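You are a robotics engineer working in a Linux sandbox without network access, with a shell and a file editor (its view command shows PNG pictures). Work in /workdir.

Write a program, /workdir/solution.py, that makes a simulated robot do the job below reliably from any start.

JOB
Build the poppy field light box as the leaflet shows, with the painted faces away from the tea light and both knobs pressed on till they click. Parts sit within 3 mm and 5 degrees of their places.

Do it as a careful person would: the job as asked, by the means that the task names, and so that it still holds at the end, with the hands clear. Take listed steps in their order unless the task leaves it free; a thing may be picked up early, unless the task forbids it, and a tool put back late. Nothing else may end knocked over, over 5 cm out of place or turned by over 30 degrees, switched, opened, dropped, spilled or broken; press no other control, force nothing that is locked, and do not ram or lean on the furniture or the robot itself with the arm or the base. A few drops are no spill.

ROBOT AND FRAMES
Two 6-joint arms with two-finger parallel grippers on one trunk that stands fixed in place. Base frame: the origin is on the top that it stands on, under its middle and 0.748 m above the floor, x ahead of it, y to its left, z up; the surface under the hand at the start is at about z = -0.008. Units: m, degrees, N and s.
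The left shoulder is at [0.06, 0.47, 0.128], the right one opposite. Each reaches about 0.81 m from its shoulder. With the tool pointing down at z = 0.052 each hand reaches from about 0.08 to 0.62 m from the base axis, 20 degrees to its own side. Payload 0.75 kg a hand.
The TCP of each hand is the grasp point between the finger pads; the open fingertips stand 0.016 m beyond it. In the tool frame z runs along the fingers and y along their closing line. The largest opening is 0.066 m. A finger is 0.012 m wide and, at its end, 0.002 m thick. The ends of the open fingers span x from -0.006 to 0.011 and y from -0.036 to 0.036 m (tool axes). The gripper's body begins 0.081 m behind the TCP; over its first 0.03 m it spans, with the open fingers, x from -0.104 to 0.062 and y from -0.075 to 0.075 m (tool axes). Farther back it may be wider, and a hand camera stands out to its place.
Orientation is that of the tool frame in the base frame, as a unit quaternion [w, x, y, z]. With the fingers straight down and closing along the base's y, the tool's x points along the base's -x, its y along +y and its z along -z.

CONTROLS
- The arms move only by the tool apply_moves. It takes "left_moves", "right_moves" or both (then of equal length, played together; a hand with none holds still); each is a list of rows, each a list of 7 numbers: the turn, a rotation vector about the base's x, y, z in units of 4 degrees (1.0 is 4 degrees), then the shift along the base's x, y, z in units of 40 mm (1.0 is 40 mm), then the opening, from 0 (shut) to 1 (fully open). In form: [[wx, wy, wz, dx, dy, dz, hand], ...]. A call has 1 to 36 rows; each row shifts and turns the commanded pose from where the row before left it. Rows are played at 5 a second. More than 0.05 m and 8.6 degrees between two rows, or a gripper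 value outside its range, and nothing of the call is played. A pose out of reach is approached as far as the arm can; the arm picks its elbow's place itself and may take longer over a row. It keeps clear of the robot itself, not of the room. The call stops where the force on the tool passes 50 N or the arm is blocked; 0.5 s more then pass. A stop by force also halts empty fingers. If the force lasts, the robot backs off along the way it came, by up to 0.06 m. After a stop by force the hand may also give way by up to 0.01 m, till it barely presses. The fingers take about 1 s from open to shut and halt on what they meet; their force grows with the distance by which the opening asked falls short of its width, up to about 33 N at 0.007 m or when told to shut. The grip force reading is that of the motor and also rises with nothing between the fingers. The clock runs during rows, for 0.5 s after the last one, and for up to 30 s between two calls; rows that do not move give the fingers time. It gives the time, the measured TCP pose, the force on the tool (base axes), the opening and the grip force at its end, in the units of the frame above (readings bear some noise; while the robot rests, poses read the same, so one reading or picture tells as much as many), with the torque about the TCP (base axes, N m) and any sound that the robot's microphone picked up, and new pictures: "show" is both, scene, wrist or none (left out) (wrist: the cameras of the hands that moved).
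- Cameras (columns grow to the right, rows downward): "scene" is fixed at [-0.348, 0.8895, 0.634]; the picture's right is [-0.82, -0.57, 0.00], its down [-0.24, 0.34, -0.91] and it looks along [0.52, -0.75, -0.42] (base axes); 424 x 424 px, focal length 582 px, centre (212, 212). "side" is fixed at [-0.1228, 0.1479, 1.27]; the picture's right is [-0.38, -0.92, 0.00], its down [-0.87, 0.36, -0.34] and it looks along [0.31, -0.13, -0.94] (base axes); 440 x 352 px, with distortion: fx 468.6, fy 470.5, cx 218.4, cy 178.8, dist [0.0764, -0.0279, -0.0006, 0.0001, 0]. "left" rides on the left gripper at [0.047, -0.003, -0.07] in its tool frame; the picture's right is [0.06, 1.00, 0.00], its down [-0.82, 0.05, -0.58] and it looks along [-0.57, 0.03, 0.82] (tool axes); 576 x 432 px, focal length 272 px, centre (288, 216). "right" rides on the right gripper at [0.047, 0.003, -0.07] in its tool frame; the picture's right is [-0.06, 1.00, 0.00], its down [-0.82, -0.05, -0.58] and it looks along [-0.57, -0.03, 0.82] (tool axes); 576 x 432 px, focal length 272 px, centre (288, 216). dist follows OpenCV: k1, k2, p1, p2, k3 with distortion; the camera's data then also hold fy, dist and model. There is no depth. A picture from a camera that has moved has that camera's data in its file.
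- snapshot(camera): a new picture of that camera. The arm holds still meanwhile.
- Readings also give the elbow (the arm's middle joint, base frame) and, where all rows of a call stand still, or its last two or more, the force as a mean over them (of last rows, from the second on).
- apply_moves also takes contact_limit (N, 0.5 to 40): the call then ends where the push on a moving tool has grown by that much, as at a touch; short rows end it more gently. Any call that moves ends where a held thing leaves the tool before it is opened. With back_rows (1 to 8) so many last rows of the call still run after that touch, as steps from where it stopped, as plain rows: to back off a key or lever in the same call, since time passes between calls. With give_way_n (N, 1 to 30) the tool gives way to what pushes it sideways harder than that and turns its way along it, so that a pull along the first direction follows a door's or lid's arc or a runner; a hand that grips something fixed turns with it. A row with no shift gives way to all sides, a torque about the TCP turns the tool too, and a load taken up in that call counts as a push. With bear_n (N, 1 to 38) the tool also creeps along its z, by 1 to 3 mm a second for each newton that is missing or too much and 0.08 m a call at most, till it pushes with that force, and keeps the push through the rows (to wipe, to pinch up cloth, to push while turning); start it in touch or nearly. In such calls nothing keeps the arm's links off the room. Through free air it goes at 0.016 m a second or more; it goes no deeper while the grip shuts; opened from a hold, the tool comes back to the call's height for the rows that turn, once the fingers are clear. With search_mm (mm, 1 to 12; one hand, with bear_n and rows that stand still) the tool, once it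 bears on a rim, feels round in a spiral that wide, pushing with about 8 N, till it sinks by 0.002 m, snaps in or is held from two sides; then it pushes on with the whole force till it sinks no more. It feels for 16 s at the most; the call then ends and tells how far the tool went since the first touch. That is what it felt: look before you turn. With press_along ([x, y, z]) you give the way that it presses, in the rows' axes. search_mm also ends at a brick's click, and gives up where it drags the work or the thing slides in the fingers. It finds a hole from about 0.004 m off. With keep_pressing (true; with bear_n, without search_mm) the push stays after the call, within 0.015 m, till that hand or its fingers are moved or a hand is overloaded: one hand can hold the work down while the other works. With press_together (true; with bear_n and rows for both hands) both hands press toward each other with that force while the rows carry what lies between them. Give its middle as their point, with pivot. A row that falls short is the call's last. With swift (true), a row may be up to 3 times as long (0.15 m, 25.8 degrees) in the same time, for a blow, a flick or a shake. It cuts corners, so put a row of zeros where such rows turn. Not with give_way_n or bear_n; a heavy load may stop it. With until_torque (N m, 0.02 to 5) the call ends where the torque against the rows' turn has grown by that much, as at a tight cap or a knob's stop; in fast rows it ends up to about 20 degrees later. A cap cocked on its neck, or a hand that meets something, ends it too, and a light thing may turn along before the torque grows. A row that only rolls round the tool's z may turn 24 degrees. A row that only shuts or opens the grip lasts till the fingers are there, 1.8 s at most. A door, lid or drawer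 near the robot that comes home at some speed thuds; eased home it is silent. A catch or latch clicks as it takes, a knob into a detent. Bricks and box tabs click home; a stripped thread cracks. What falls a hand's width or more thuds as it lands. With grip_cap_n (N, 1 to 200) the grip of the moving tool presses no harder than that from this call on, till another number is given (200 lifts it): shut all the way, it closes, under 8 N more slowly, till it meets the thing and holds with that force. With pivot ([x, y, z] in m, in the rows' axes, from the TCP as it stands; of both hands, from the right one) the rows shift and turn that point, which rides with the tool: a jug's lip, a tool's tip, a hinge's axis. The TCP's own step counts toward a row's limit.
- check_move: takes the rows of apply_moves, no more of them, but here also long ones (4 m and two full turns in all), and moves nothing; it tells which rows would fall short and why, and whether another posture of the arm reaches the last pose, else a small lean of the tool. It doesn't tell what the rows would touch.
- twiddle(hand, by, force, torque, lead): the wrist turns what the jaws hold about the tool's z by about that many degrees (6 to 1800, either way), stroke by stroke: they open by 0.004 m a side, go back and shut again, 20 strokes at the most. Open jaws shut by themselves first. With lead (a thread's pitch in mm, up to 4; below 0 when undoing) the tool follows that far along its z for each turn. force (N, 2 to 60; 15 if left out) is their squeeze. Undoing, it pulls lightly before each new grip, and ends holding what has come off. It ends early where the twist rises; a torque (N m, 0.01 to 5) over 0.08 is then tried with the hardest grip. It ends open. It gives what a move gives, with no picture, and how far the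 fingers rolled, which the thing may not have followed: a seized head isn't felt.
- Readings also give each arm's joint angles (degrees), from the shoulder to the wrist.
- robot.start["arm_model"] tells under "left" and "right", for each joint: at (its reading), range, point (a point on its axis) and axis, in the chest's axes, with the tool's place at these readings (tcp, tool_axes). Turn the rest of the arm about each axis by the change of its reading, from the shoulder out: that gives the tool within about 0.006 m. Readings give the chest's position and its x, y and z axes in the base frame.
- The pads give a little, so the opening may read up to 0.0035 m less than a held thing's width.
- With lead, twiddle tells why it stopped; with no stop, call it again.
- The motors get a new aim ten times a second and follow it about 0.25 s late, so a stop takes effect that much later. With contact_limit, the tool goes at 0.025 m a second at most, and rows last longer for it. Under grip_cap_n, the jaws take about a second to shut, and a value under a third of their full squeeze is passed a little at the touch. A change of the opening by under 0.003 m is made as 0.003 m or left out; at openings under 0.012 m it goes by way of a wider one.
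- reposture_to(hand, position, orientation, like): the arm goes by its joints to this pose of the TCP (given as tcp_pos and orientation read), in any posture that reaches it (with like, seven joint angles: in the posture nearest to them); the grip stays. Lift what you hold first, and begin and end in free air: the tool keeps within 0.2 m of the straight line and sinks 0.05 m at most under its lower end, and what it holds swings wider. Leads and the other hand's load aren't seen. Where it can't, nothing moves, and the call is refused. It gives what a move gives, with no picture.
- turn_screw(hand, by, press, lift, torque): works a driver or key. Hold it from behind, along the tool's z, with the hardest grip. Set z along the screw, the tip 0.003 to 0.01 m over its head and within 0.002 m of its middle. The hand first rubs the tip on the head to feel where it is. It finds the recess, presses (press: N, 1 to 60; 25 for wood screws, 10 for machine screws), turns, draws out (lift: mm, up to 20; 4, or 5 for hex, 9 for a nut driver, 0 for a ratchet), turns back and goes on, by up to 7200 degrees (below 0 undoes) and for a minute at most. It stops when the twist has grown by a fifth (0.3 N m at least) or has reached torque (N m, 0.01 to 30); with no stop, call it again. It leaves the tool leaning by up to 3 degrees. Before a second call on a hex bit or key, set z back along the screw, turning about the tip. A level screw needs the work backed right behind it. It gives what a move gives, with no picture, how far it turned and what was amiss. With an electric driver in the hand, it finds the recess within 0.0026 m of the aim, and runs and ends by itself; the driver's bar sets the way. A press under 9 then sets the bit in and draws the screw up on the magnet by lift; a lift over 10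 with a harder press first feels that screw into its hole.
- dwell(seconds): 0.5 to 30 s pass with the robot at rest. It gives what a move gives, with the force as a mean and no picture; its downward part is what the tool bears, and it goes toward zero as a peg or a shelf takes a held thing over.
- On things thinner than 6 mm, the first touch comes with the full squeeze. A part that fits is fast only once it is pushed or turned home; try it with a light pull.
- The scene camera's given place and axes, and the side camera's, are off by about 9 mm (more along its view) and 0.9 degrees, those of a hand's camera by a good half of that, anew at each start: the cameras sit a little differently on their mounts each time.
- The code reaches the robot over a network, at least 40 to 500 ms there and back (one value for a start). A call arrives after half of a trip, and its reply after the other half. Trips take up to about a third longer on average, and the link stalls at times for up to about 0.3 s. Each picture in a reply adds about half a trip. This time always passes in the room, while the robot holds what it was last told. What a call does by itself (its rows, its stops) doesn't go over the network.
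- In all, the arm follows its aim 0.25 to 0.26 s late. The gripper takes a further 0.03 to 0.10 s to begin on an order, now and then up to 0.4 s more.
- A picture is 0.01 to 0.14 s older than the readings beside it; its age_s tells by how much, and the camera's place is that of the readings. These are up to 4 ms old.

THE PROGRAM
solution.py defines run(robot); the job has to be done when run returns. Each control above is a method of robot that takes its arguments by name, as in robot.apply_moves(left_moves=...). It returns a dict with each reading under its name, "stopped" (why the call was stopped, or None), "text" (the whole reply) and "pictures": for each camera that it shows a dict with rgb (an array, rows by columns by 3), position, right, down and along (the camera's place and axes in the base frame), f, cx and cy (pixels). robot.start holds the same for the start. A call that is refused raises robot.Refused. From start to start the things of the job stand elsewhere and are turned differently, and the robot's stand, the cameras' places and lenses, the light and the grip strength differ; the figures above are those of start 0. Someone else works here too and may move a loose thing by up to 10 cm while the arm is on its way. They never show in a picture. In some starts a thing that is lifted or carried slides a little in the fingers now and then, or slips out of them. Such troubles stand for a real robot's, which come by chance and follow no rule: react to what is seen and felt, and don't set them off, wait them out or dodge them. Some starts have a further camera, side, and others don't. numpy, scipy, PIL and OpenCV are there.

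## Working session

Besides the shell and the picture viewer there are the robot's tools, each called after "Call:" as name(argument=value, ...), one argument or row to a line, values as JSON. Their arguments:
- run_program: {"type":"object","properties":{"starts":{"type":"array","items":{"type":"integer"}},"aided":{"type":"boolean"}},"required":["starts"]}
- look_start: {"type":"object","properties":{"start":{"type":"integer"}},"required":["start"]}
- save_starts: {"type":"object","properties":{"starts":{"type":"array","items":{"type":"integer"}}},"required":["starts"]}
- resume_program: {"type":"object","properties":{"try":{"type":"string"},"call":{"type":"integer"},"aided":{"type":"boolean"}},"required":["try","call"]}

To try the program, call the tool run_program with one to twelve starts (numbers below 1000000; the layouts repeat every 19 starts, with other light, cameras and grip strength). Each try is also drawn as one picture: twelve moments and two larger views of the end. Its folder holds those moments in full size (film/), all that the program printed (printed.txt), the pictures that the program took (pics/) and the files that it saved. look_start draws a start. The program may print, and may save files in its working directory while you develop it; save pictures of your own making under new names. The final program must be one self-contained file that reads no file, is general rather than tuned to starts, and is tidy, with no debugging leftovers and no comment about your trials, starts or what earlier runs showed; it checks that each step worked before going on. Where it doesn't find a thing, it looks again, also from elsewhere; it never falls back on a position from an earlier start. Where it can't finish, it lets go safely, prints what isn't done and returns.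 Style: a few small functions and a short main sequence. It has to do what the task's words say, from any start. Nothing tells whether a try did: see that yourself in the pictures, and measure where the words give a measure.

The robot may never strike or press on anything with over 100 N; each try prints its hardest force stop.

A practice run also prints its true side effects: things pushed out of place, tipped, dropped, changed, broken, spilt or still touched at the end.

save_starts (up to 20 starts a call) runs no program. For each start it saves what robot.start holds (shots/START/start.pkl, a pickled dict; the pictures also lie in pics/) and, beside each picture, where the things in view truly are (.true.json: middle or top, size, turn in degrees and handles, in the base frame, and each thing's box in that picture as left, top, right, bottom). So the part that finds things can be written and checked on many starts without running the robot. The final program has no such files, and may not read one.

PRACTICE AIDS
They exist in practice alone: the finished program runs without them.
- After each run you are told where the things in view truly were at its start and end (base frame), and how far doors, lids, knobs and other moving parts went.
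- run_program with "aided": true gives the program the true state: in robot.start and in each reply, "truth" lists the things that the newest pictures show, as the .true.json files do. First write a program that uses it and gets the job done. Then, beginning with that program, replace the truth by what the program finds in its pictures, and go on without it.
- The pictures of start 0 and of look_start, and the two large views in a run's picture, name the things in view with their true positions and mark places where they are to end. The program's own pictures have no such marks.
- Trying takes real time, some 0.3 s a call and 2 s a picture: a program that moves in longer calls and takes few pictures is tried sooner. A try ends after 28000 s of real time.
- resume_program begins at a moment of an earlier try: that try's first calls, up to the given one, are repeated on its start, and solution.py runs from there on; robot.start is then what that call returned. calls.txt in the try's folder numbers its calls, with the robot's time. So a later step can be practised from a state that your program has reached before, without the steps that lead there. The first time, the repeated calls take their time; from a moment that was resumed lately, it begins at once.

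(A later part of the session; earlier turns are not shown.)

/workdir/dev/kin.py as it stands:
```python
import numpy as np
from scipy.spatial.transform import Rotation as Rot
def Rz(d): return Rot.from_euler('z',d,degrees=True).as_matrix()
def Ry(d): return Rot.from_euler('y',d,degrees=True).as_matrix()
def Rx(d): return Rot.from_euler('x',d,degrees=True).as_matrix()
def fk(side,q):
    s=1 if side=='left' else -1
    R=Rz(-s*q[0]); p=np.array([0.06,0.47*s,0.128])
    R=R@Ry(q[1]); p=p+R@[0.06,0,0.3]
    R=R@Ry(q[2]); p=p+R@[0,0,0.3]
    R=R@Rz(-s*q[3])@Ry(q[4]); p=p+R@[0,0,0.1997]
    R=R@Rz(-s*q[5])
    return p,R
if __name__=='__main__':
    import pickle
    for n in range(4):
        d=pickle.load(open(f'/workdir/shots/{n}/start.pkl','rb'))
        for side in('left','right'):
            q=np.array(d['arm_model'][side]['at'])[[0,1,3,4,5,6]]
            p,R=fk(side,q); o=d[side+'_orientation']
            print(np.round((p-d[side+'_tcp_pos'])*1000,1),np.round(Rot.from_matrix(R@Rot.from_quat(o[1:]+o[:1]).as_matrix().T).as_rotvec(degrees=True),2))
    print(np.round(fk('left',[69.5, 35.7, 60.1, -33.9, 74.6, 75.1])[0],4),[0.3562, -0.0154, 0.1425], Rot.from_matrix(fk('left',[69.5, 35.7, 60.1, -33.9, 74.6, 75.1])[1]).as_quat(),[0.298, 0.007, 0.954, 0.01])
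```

View /workdir/dev/m.png

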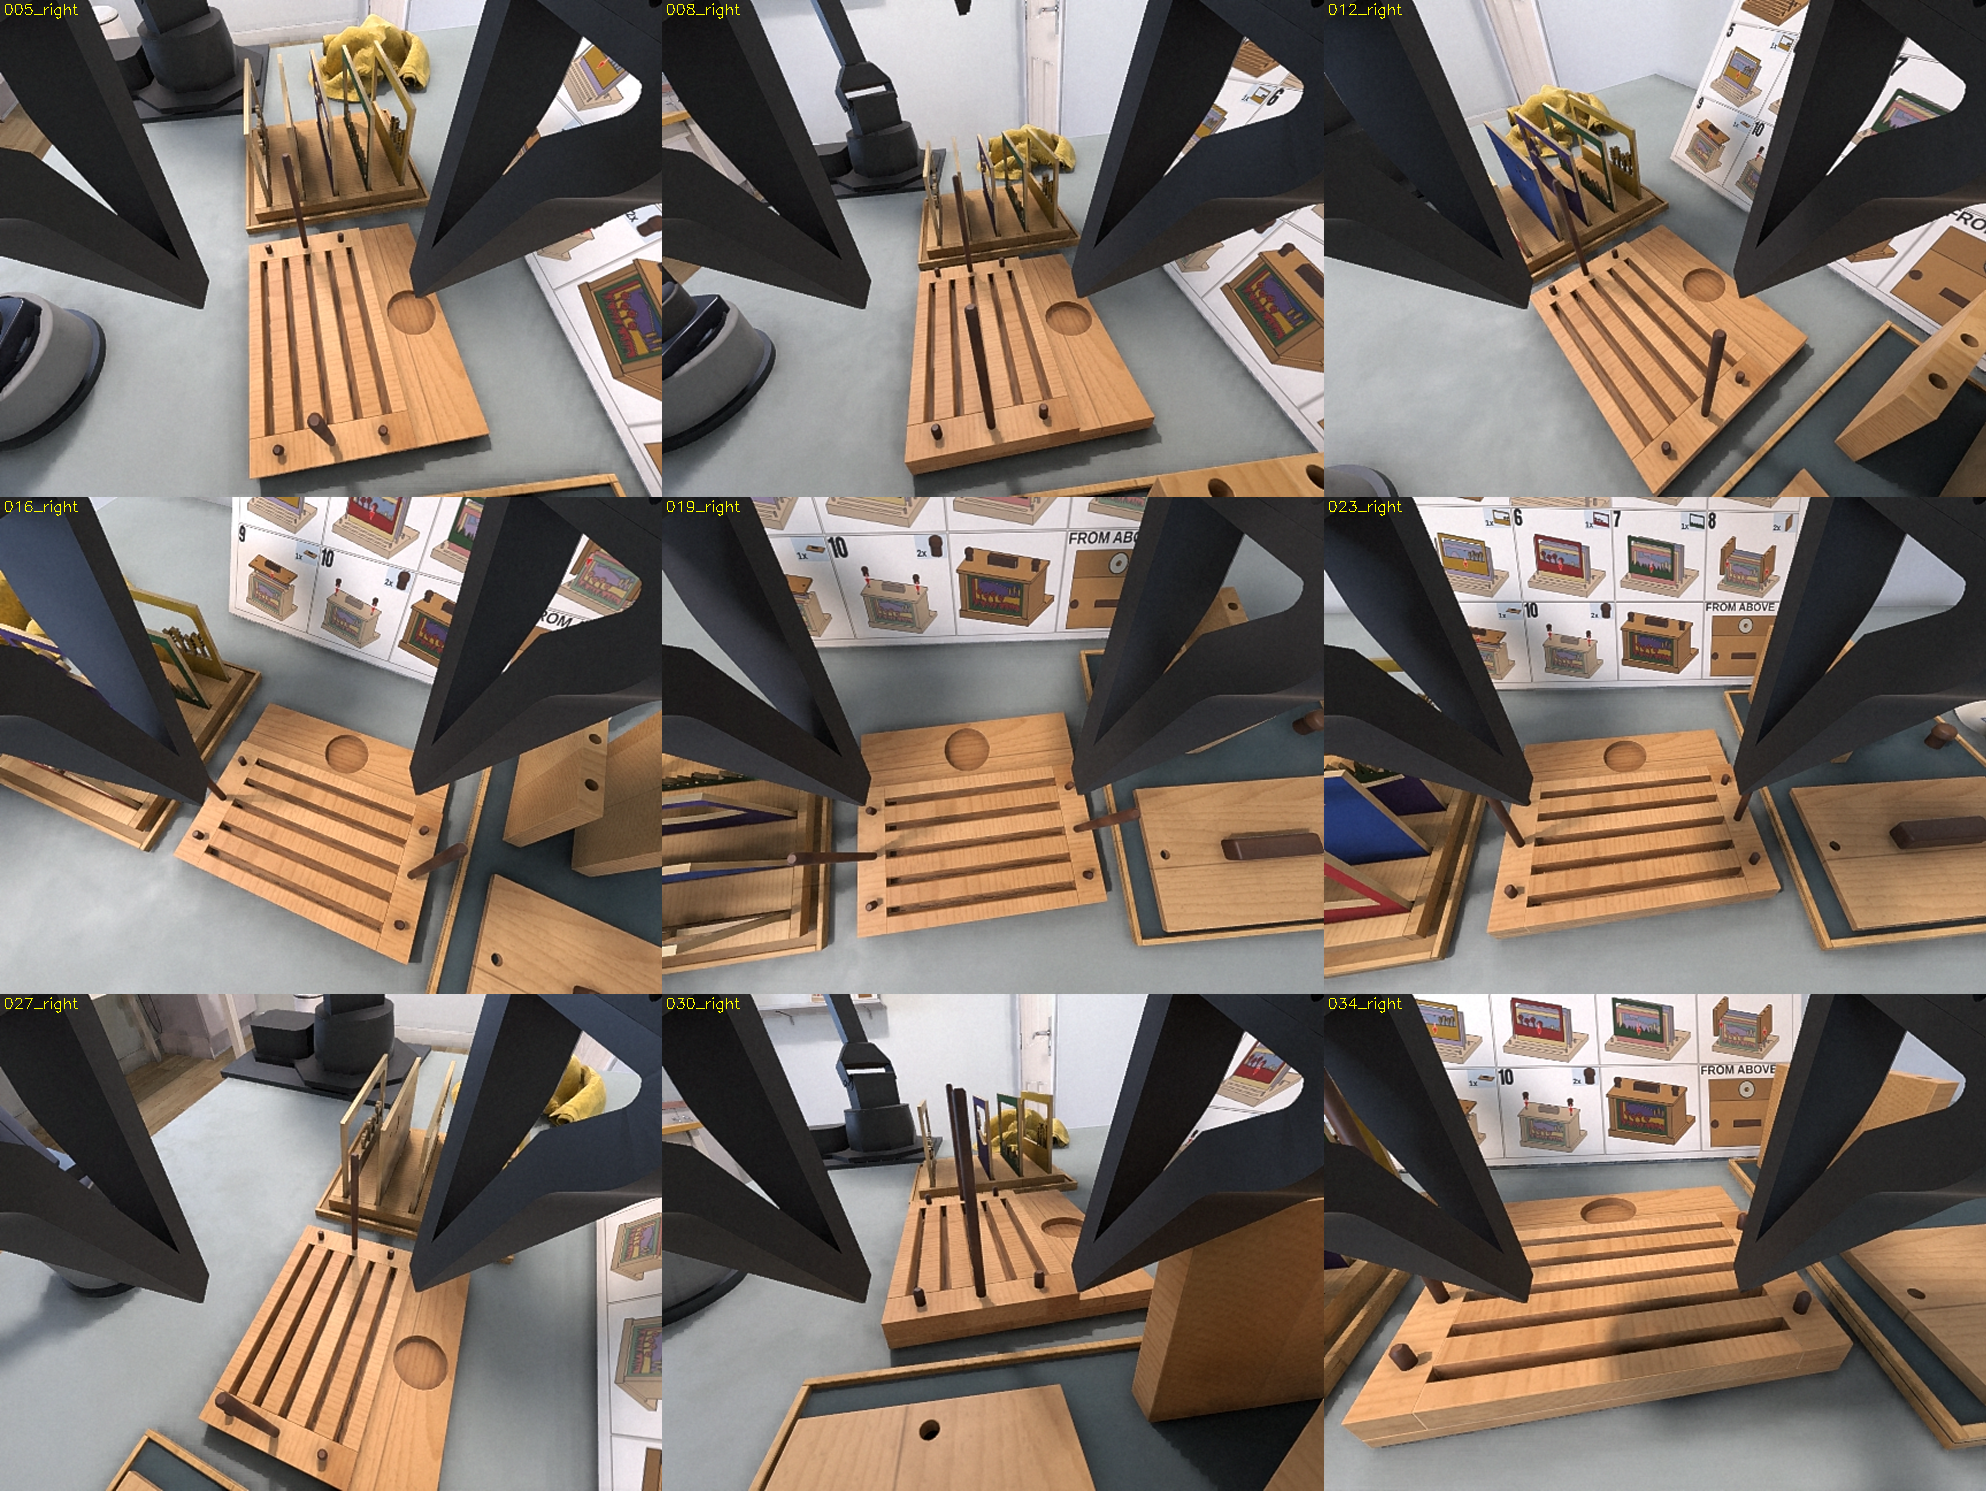

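View /workdir/dev/m1.png

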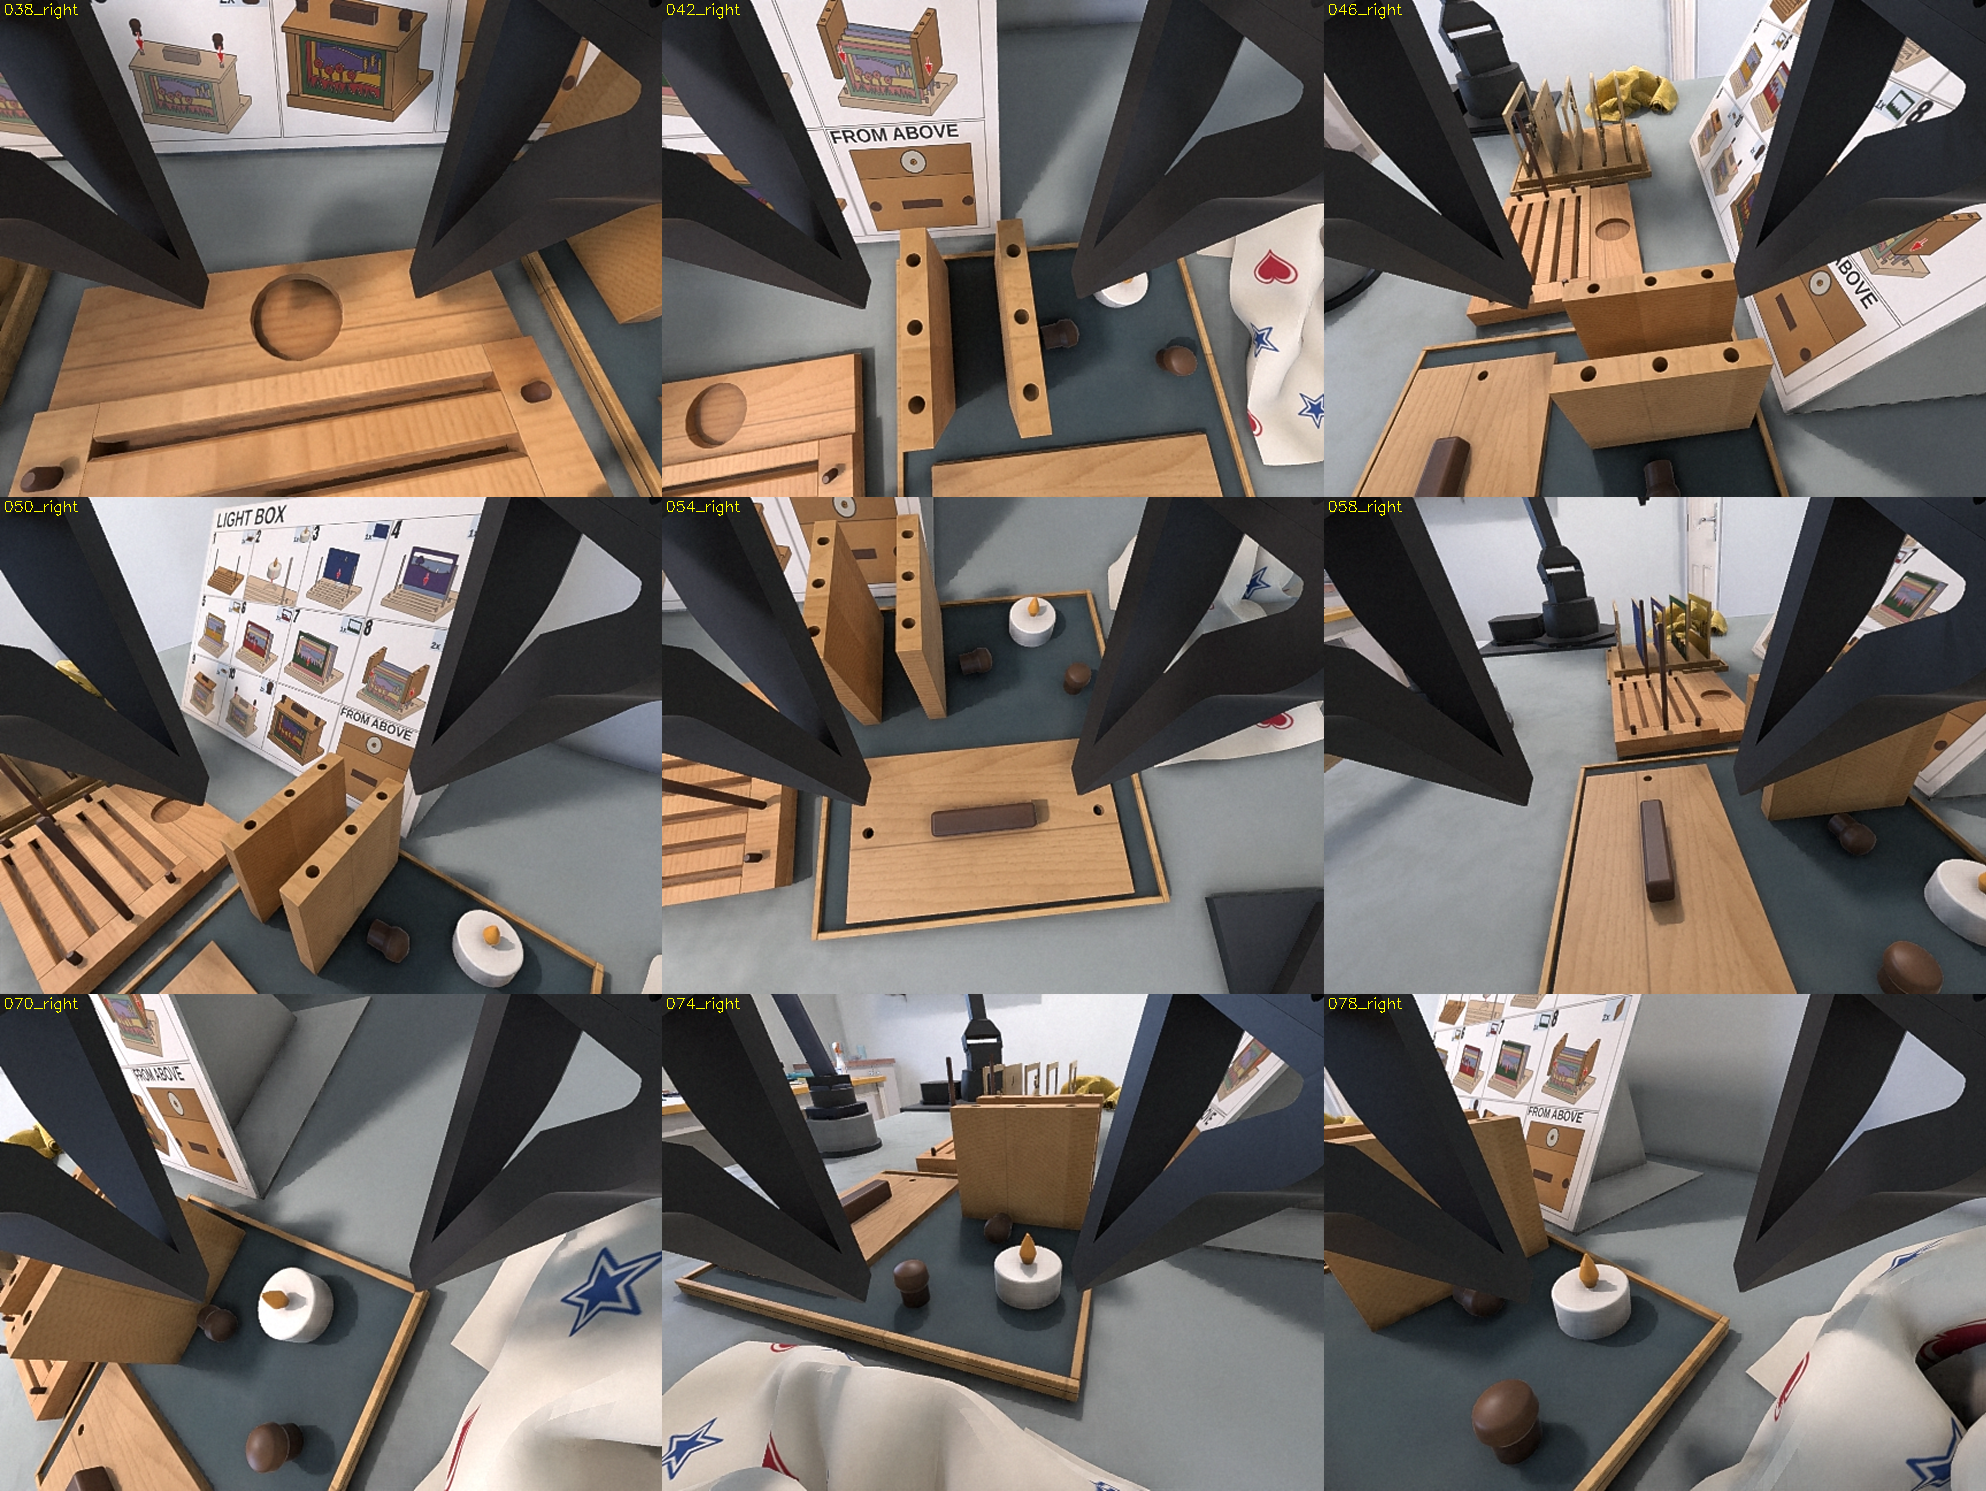

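```bash
cd /workdir
cat > dev/crop.py <<'E'
import sys,cv2,numpy as np
# crop.py out cols size  file:cx:cy:half ... (coords in unrotated picture; shown rotated 180 if ROT)
out,cols,size=sys.argv[1],int(sys.argv[2]),int(sys.argv[3]); ims=[]
for a in sys.argv[4:]:
    f,cx,cy,h=a.split(':'); cx,cy,h=int(cx),int(cy),int(h)
    im=cv2.imread(f)[::-1,::-1]; im=np.pad(im,((h,h),(h,h),(0,0)))[cy:cy+2*h,cx:cx+2*h]
    ims.append(cv2.resize(im,(size,size),interpolation=cv2.INTER_CUBIC))
while len(ims)%cols: ims.append(np.zeros_like(ims[0]))
cv2.imwrite(out,np.vstack([np.hstack(ims[i:i+cols]) for i in range(0,len(ims),cols)]))
E
P=runs/004_start0/pics; python3 dev/crop.py dev/m.png 4 480 $P/030_right.png:258:100:40 $P/005_right.png:290:370:60 $P/038_right.png:90:385:60 $P/038_right.png:260:275:60 $P/074_right.png:218:250:35 $P/078_right.png:158:372:50 $P/042_right.png:345:290:35 $P/074_right.png:318:240:45 $P/042_right.png:315:335:50 $P/030_right.png:232:380:40 $P/058_right.png:290:310:60 $P/030_right.png:330:260:60
```

```text
(no output)
```

View /workdir/dev/m.png

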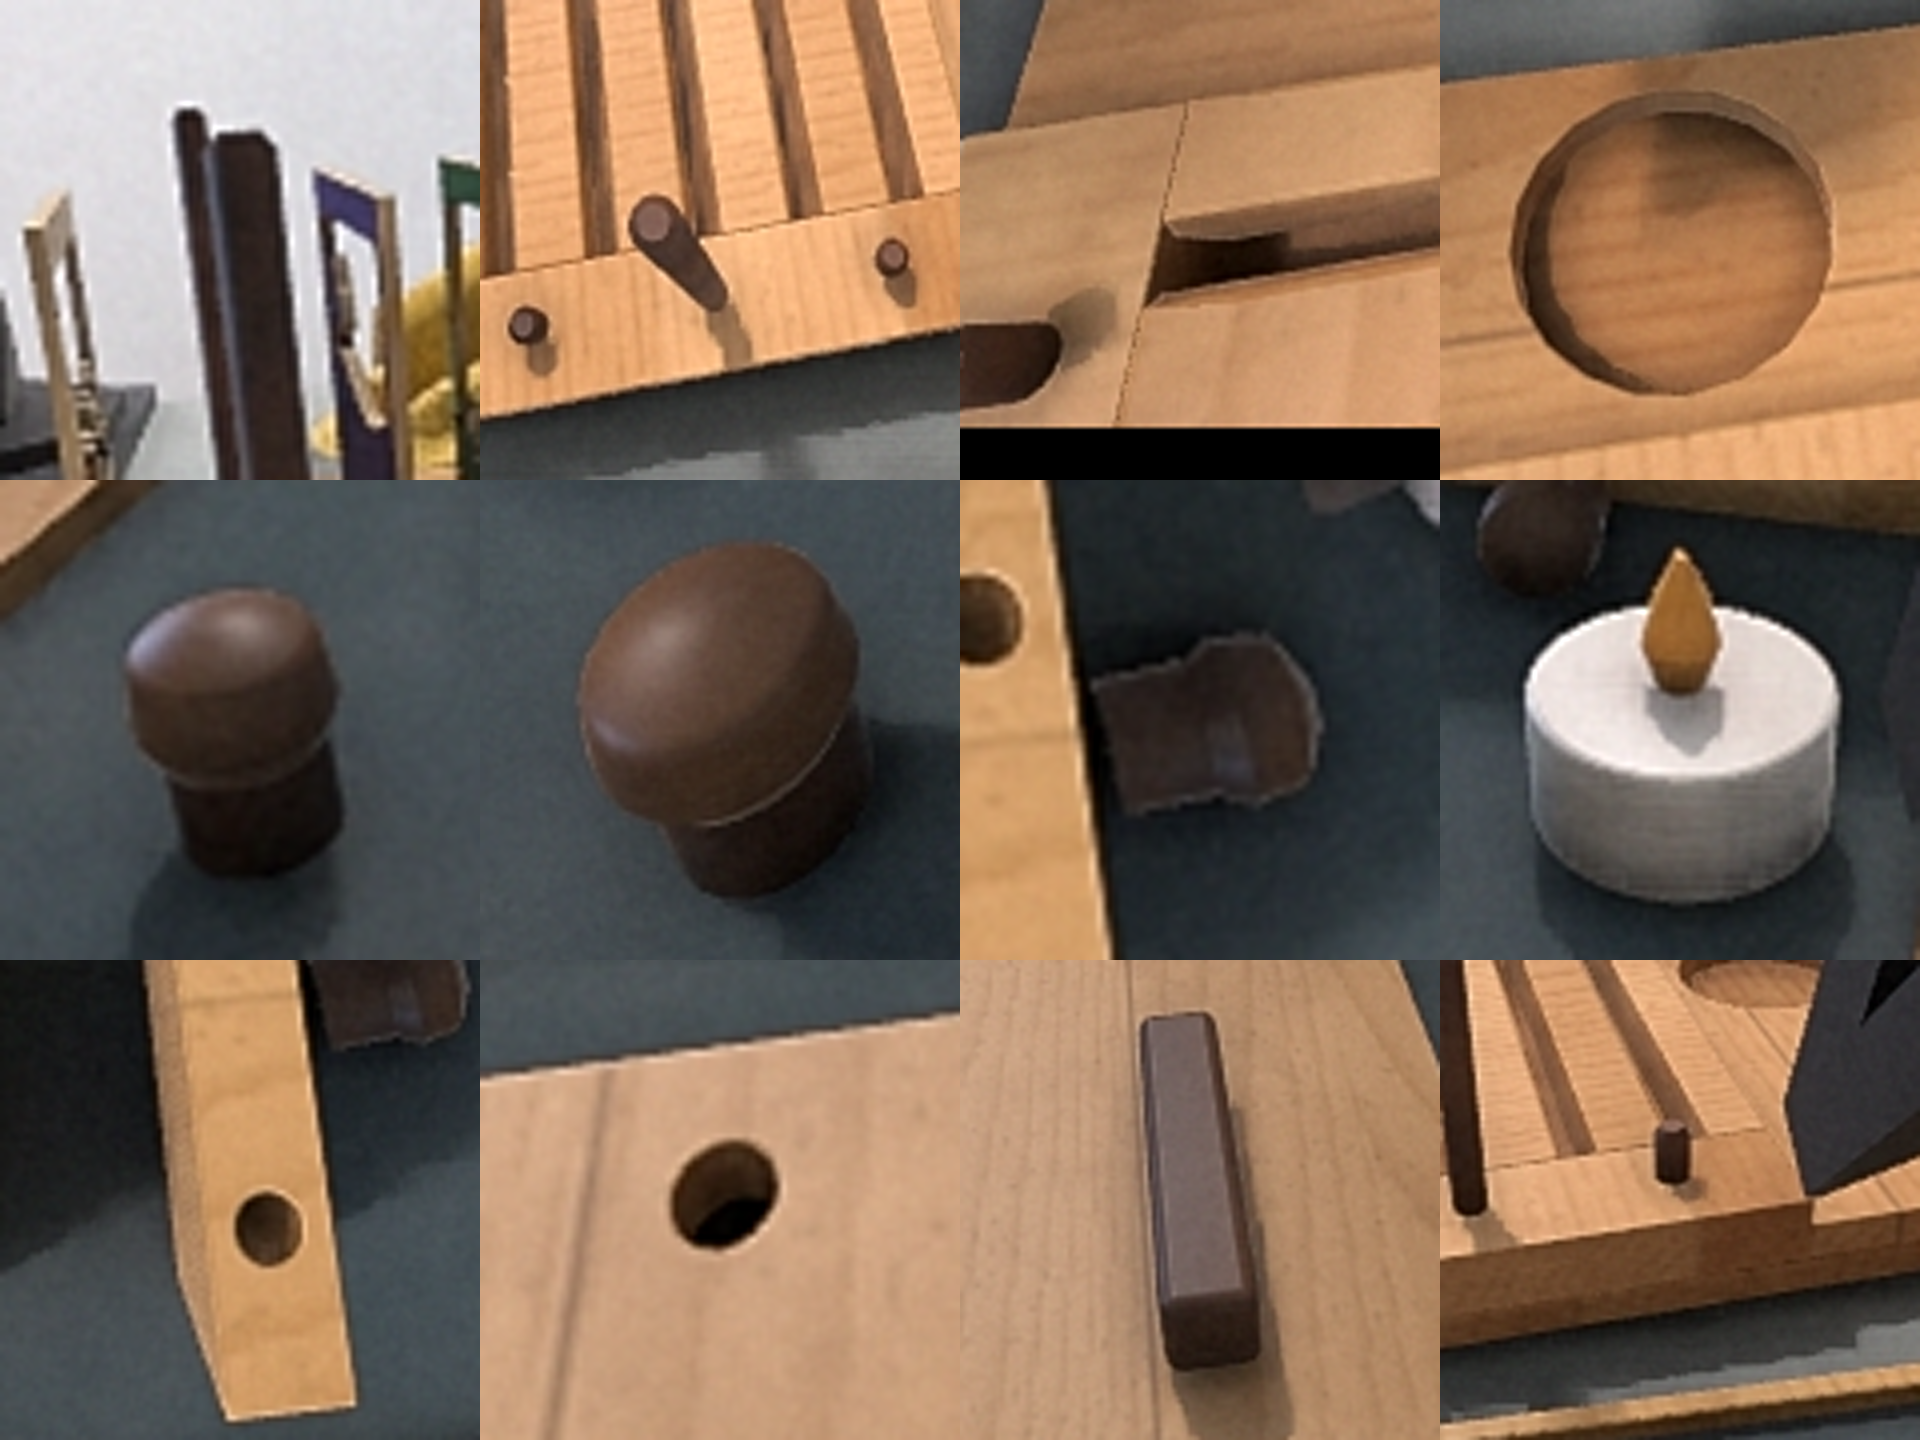

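View /workdir/dev/m2.png

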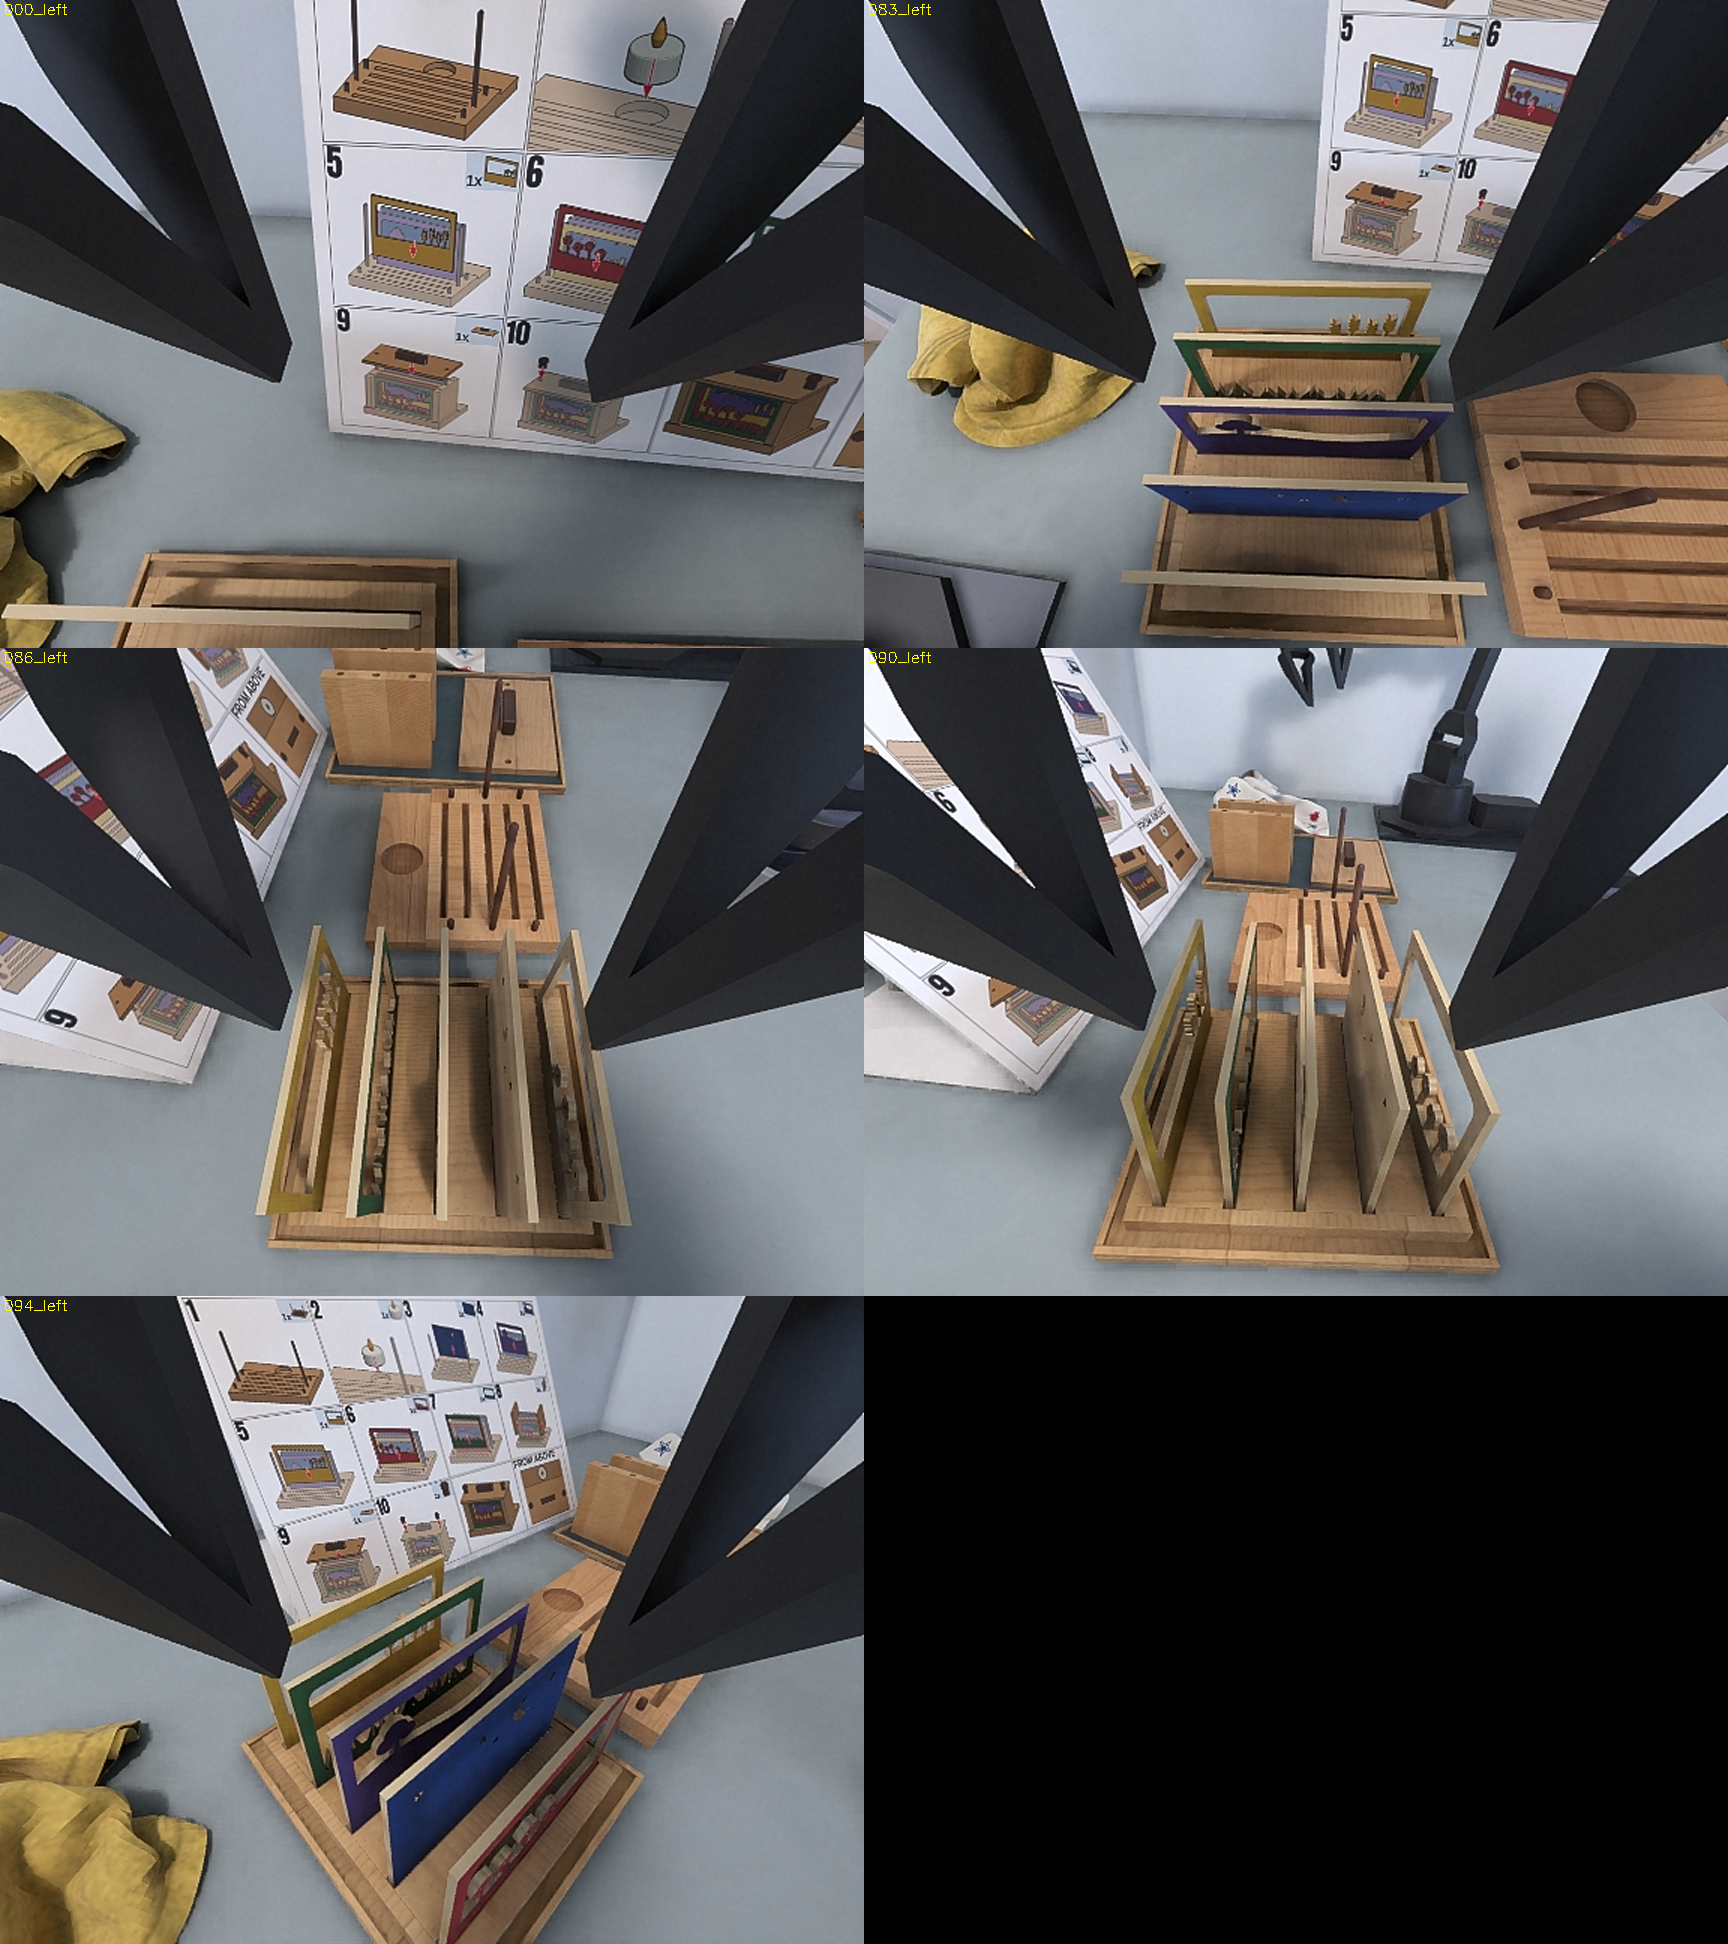

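```bash
cd /workdir; cat > dev/ba.py <<'E'
"""dev tool: fit parametric shapes to many pictures"""
import numpy as np, cv2, pickle
from scipy.spatial.transform import Rotation as Rot
from scipy.optimize import least_squares
from kin import *
def pose(R=np.eye(3),p=(0,0,0)):
    T=np.eye(4); T[:3,:3]=R; T[:3,3]=p; return T
inv=np.linalg.inv
def campose(p):
    R=np.stack([p['right'],p['down'],p['along']],1); return pose(Rot.from_matrix(R).as_matrix(),p['position'])
def toolpose(o,s):
    q=o[s+'_orientation']; return pose(Rot.from_quat(list(q[1:])+[q[0]]).as_matrix(),o[s+'_tcp_pos'])
def ap(T,X): return X@T[:3,:3].T+T[:3,3]
def proj(X): return X[:,:2]/X[:,2:]*272+[287.5,215.5]
def expm(v): return pose(Rot.from_rotvec(v[:3]).as_matrix(),v[3:])
def seg(a,b,n):
    a,b=np.array(a,float),np.array(b,float); t=(np.arange(n)+.5)/n
    return a+t[:,None]*(b-a), np.tile((b-a)/np.linalg.norm(b-a),(n,1))
def ring(c,r,n=24):
    t=np.arange(n)*2*np.pi/n; u=np.stack([np.cos(t),np.sin(t),0*t],1)
    return np.array(c)+r*u, np.stack([-np.sin(t),np.cos(t),0*t],1)
def cyl(c,r,z0,z1,eye,n):
    d=eye[:2]-c; L=np.linalg.norm(d); a=np.arctan2(d[1],d[0]); b=np.arccos(min(.99,r/L)); out=[]
    for s in(1,-1):
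        q=np.array(c)+r*np.array([np.cos(a+s*b),np.sin(a+s*b)]); out.append(seg([*q,z0],[*q,z1],n))
    return out
def cat(L): return np.vstack([a for a,b in L]),np.vstack([b for a,b in L])
def hidden(P,eye,boxes):
    h=np.zeros(len(P),bool); d=P-eye
    for lo,hi in boxes:
        t1=(np.array(lo)-eye)/d; t2=(np.array(hi)-eye)/d
        a=np.minimum(t1,t2).max(1); b=np.maximum(t1,t2).min(1)
        h|=(a<b)&(a<1)&(b>0)
    return h
def normals(T,P,D):
    u=proj(ap(T,P)); t=proj(ap(T,P+1e-4*D))-u; t/=np.linalg.norm(t,axis=1)[:,None]+1e-12
    return u,np.stack([-t[:,1],t[:,0]],1)
def search(img,u,n,reach,sig):
    s=np.arange(-reach,reach+.01,.25); t=np.stack([n[:,1],-n[:,0]],1); prof=0
    for k in(-1,0,1):
        m=(u[:,None]+k*t[:,None]+s[None,:,None]*n[:,None]).astype(np.float32)
        prof=prof+cv2.remap(img,m[...,0],m[...,1],cv2.INTER_CUBIC,borderMode=cv2.BORDER_REPLICATE)/3
    g=np.linalg.norm(prof[:,4:]-prof[:,:-4],axis=2); s=s[2:-2]
    pk=(g[:,1:-1]>g[:,2:])&(g[:,1:-1]>=g[:,:-2]); sc=np.where(pk,np.minimum(g[:,1:-1],40)*np.exp(-s[1:-1]**2/2/sig**2),0)
    j=sc.argmax(1)+1; i=np.arange(len(u)); a,b,c=g[i,j-1],g[i,j],g[i,j+1]
    return s[j]+.25*np.clip(.5*(a-c)/(a-2*b+c-1e-9),-.5,.5), np.where(sc.max(1)>0,b,0)
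def fingermask(rgb):
    g=rgb.astype(float); m=((g.max(2)<85)&(g[...,0]-g[...,2]<12)).astype(np.uint8)
    m=cv2.morphologyEx(m,cv2.MORPH_OPEN,np.ones((5,5))); n,l=cv2.connectedComponents(m)
    return cv2.dilate(m,np.ones((7,7)))>0
def draw(rgb,items,sc=3):
    im=cv2.resize(rgb[:,:,::-1].copy(),None,fx=sc,fy=sc,interpolation=cv2.INTER_CUBIC)
    for u,col in items:
        for p in u:
            if np.isfinite(p).all() and abs(p).max()<2000: cv2.circle(im,tuple(np.round((p+.5)*sc*16-8).astype(int)),20,col,-1,cv2.LINE_AA,4)
    return im[::-1,::-1].copy()
def bundle(views,model,par,free,sched,verbose=True):
    """views: dict(img,T (object->camera),mask); model(par,eye)->P,D,boxes"""
    for reach,sig,dofree in sched:
        obs=[]
        for v in views:
            eye=inv(v['T'])[:3,3]; P,D,B=model(par,eye); u,n=normals(v['T'],P,D)
            ok=~hidden(P,eye,B)&(u[:,0]>3)&(u[:,0]<572)&(u[:,1]>3)&(u[:,1]<428)&(ap(v['T'],P)[:,2]>.02)
            ok[ok]&=~v['mask'][u[ok,1].astype(int),u[ok,0].astype(int)]
            d,g=search(v['img'],u,n,reach,sig); ok&=g>v.get('min',6)
            obs.append((ok,(u+d[:,None]*n)[ok],n[ok],np.sqrt(np.minimum(g[ok],30)/30),eye)); v['u']=u[ok]; v['m']=obs[-1][1]
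        fr=free if dofree else []
        def res(x):
            p=dict(par); p.update({k:par[k]+x[i] for i,k in enumerate(fr)}); r=[]
            for j,(v,(ok,m,n,w,eye)) in enumerate(zip(views,obs)):
                dx=x[len(fr)+6*j:len(fr)+6*j+6]
                P=model(p,eye)[0][ok]; r.append(((proj(ap(v['T']@expm(dx),P))-m)*n).sum(1)*w); r.append(dx*v.get('prior',1))
            return np.concatenate(r+[x[:len(fr)]*50])
        s=least_squares(res,np.zeros(len(fr)+6*len(views)),loss='cauchy',f_scale=max(.3,sig/4),x_scale=1e-3,max_nfev=8)
        for i,k in enumerate(fr): par[k]+=s.x[i]
        for j,v in enumerate(views): v['T']=v['T']@expm(s.x[len(fr)+6*j:len(fr)+6*j+6])
        if verbose: print(reach,'median res',np.median(abs(s.fun)).round(3),len(s.fun))
    return par
E
cat > dev/ba_base.py <<'E'
from ba import *
L=pickle.load(open('/workdir/runs/004_start0/log.pkl','rb'))
B=pose(Rz(-85),[0.262,0.016,-0.008])
ims=[]
for tag,o in L[1:11]:
    p=o['pictures']['right']; T=inv(campose(p))@B
    P=np.array([[x,y,.018] for x in(-.092,.092) for y in(-.079,.029)]+[[x,y,z] for x in(-.08,.08) for y,z in((-.025,.126),(-.025,.018),(-.061,.018),(.011,.018))]+[[x,.079,.013] for x in(-.092,.092)])
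    im=draw(p['rgb'],[],1.5); 
    for u in proj(ap(T,P)): cv2.circle(im,(int((575-u[0])*1.5),int((431-u[1])*1.5)),3,(0,255,0),-1)
    ims.append(im)
cv2.imwrite('/workdir/dev/m.png',np.vstack([np.hstack([ims[0],ims[1]]),np.hstack([ims[2],ims[4]])]))
E
cd dev; python3 ba_base.py
```

```text
(no output)
```

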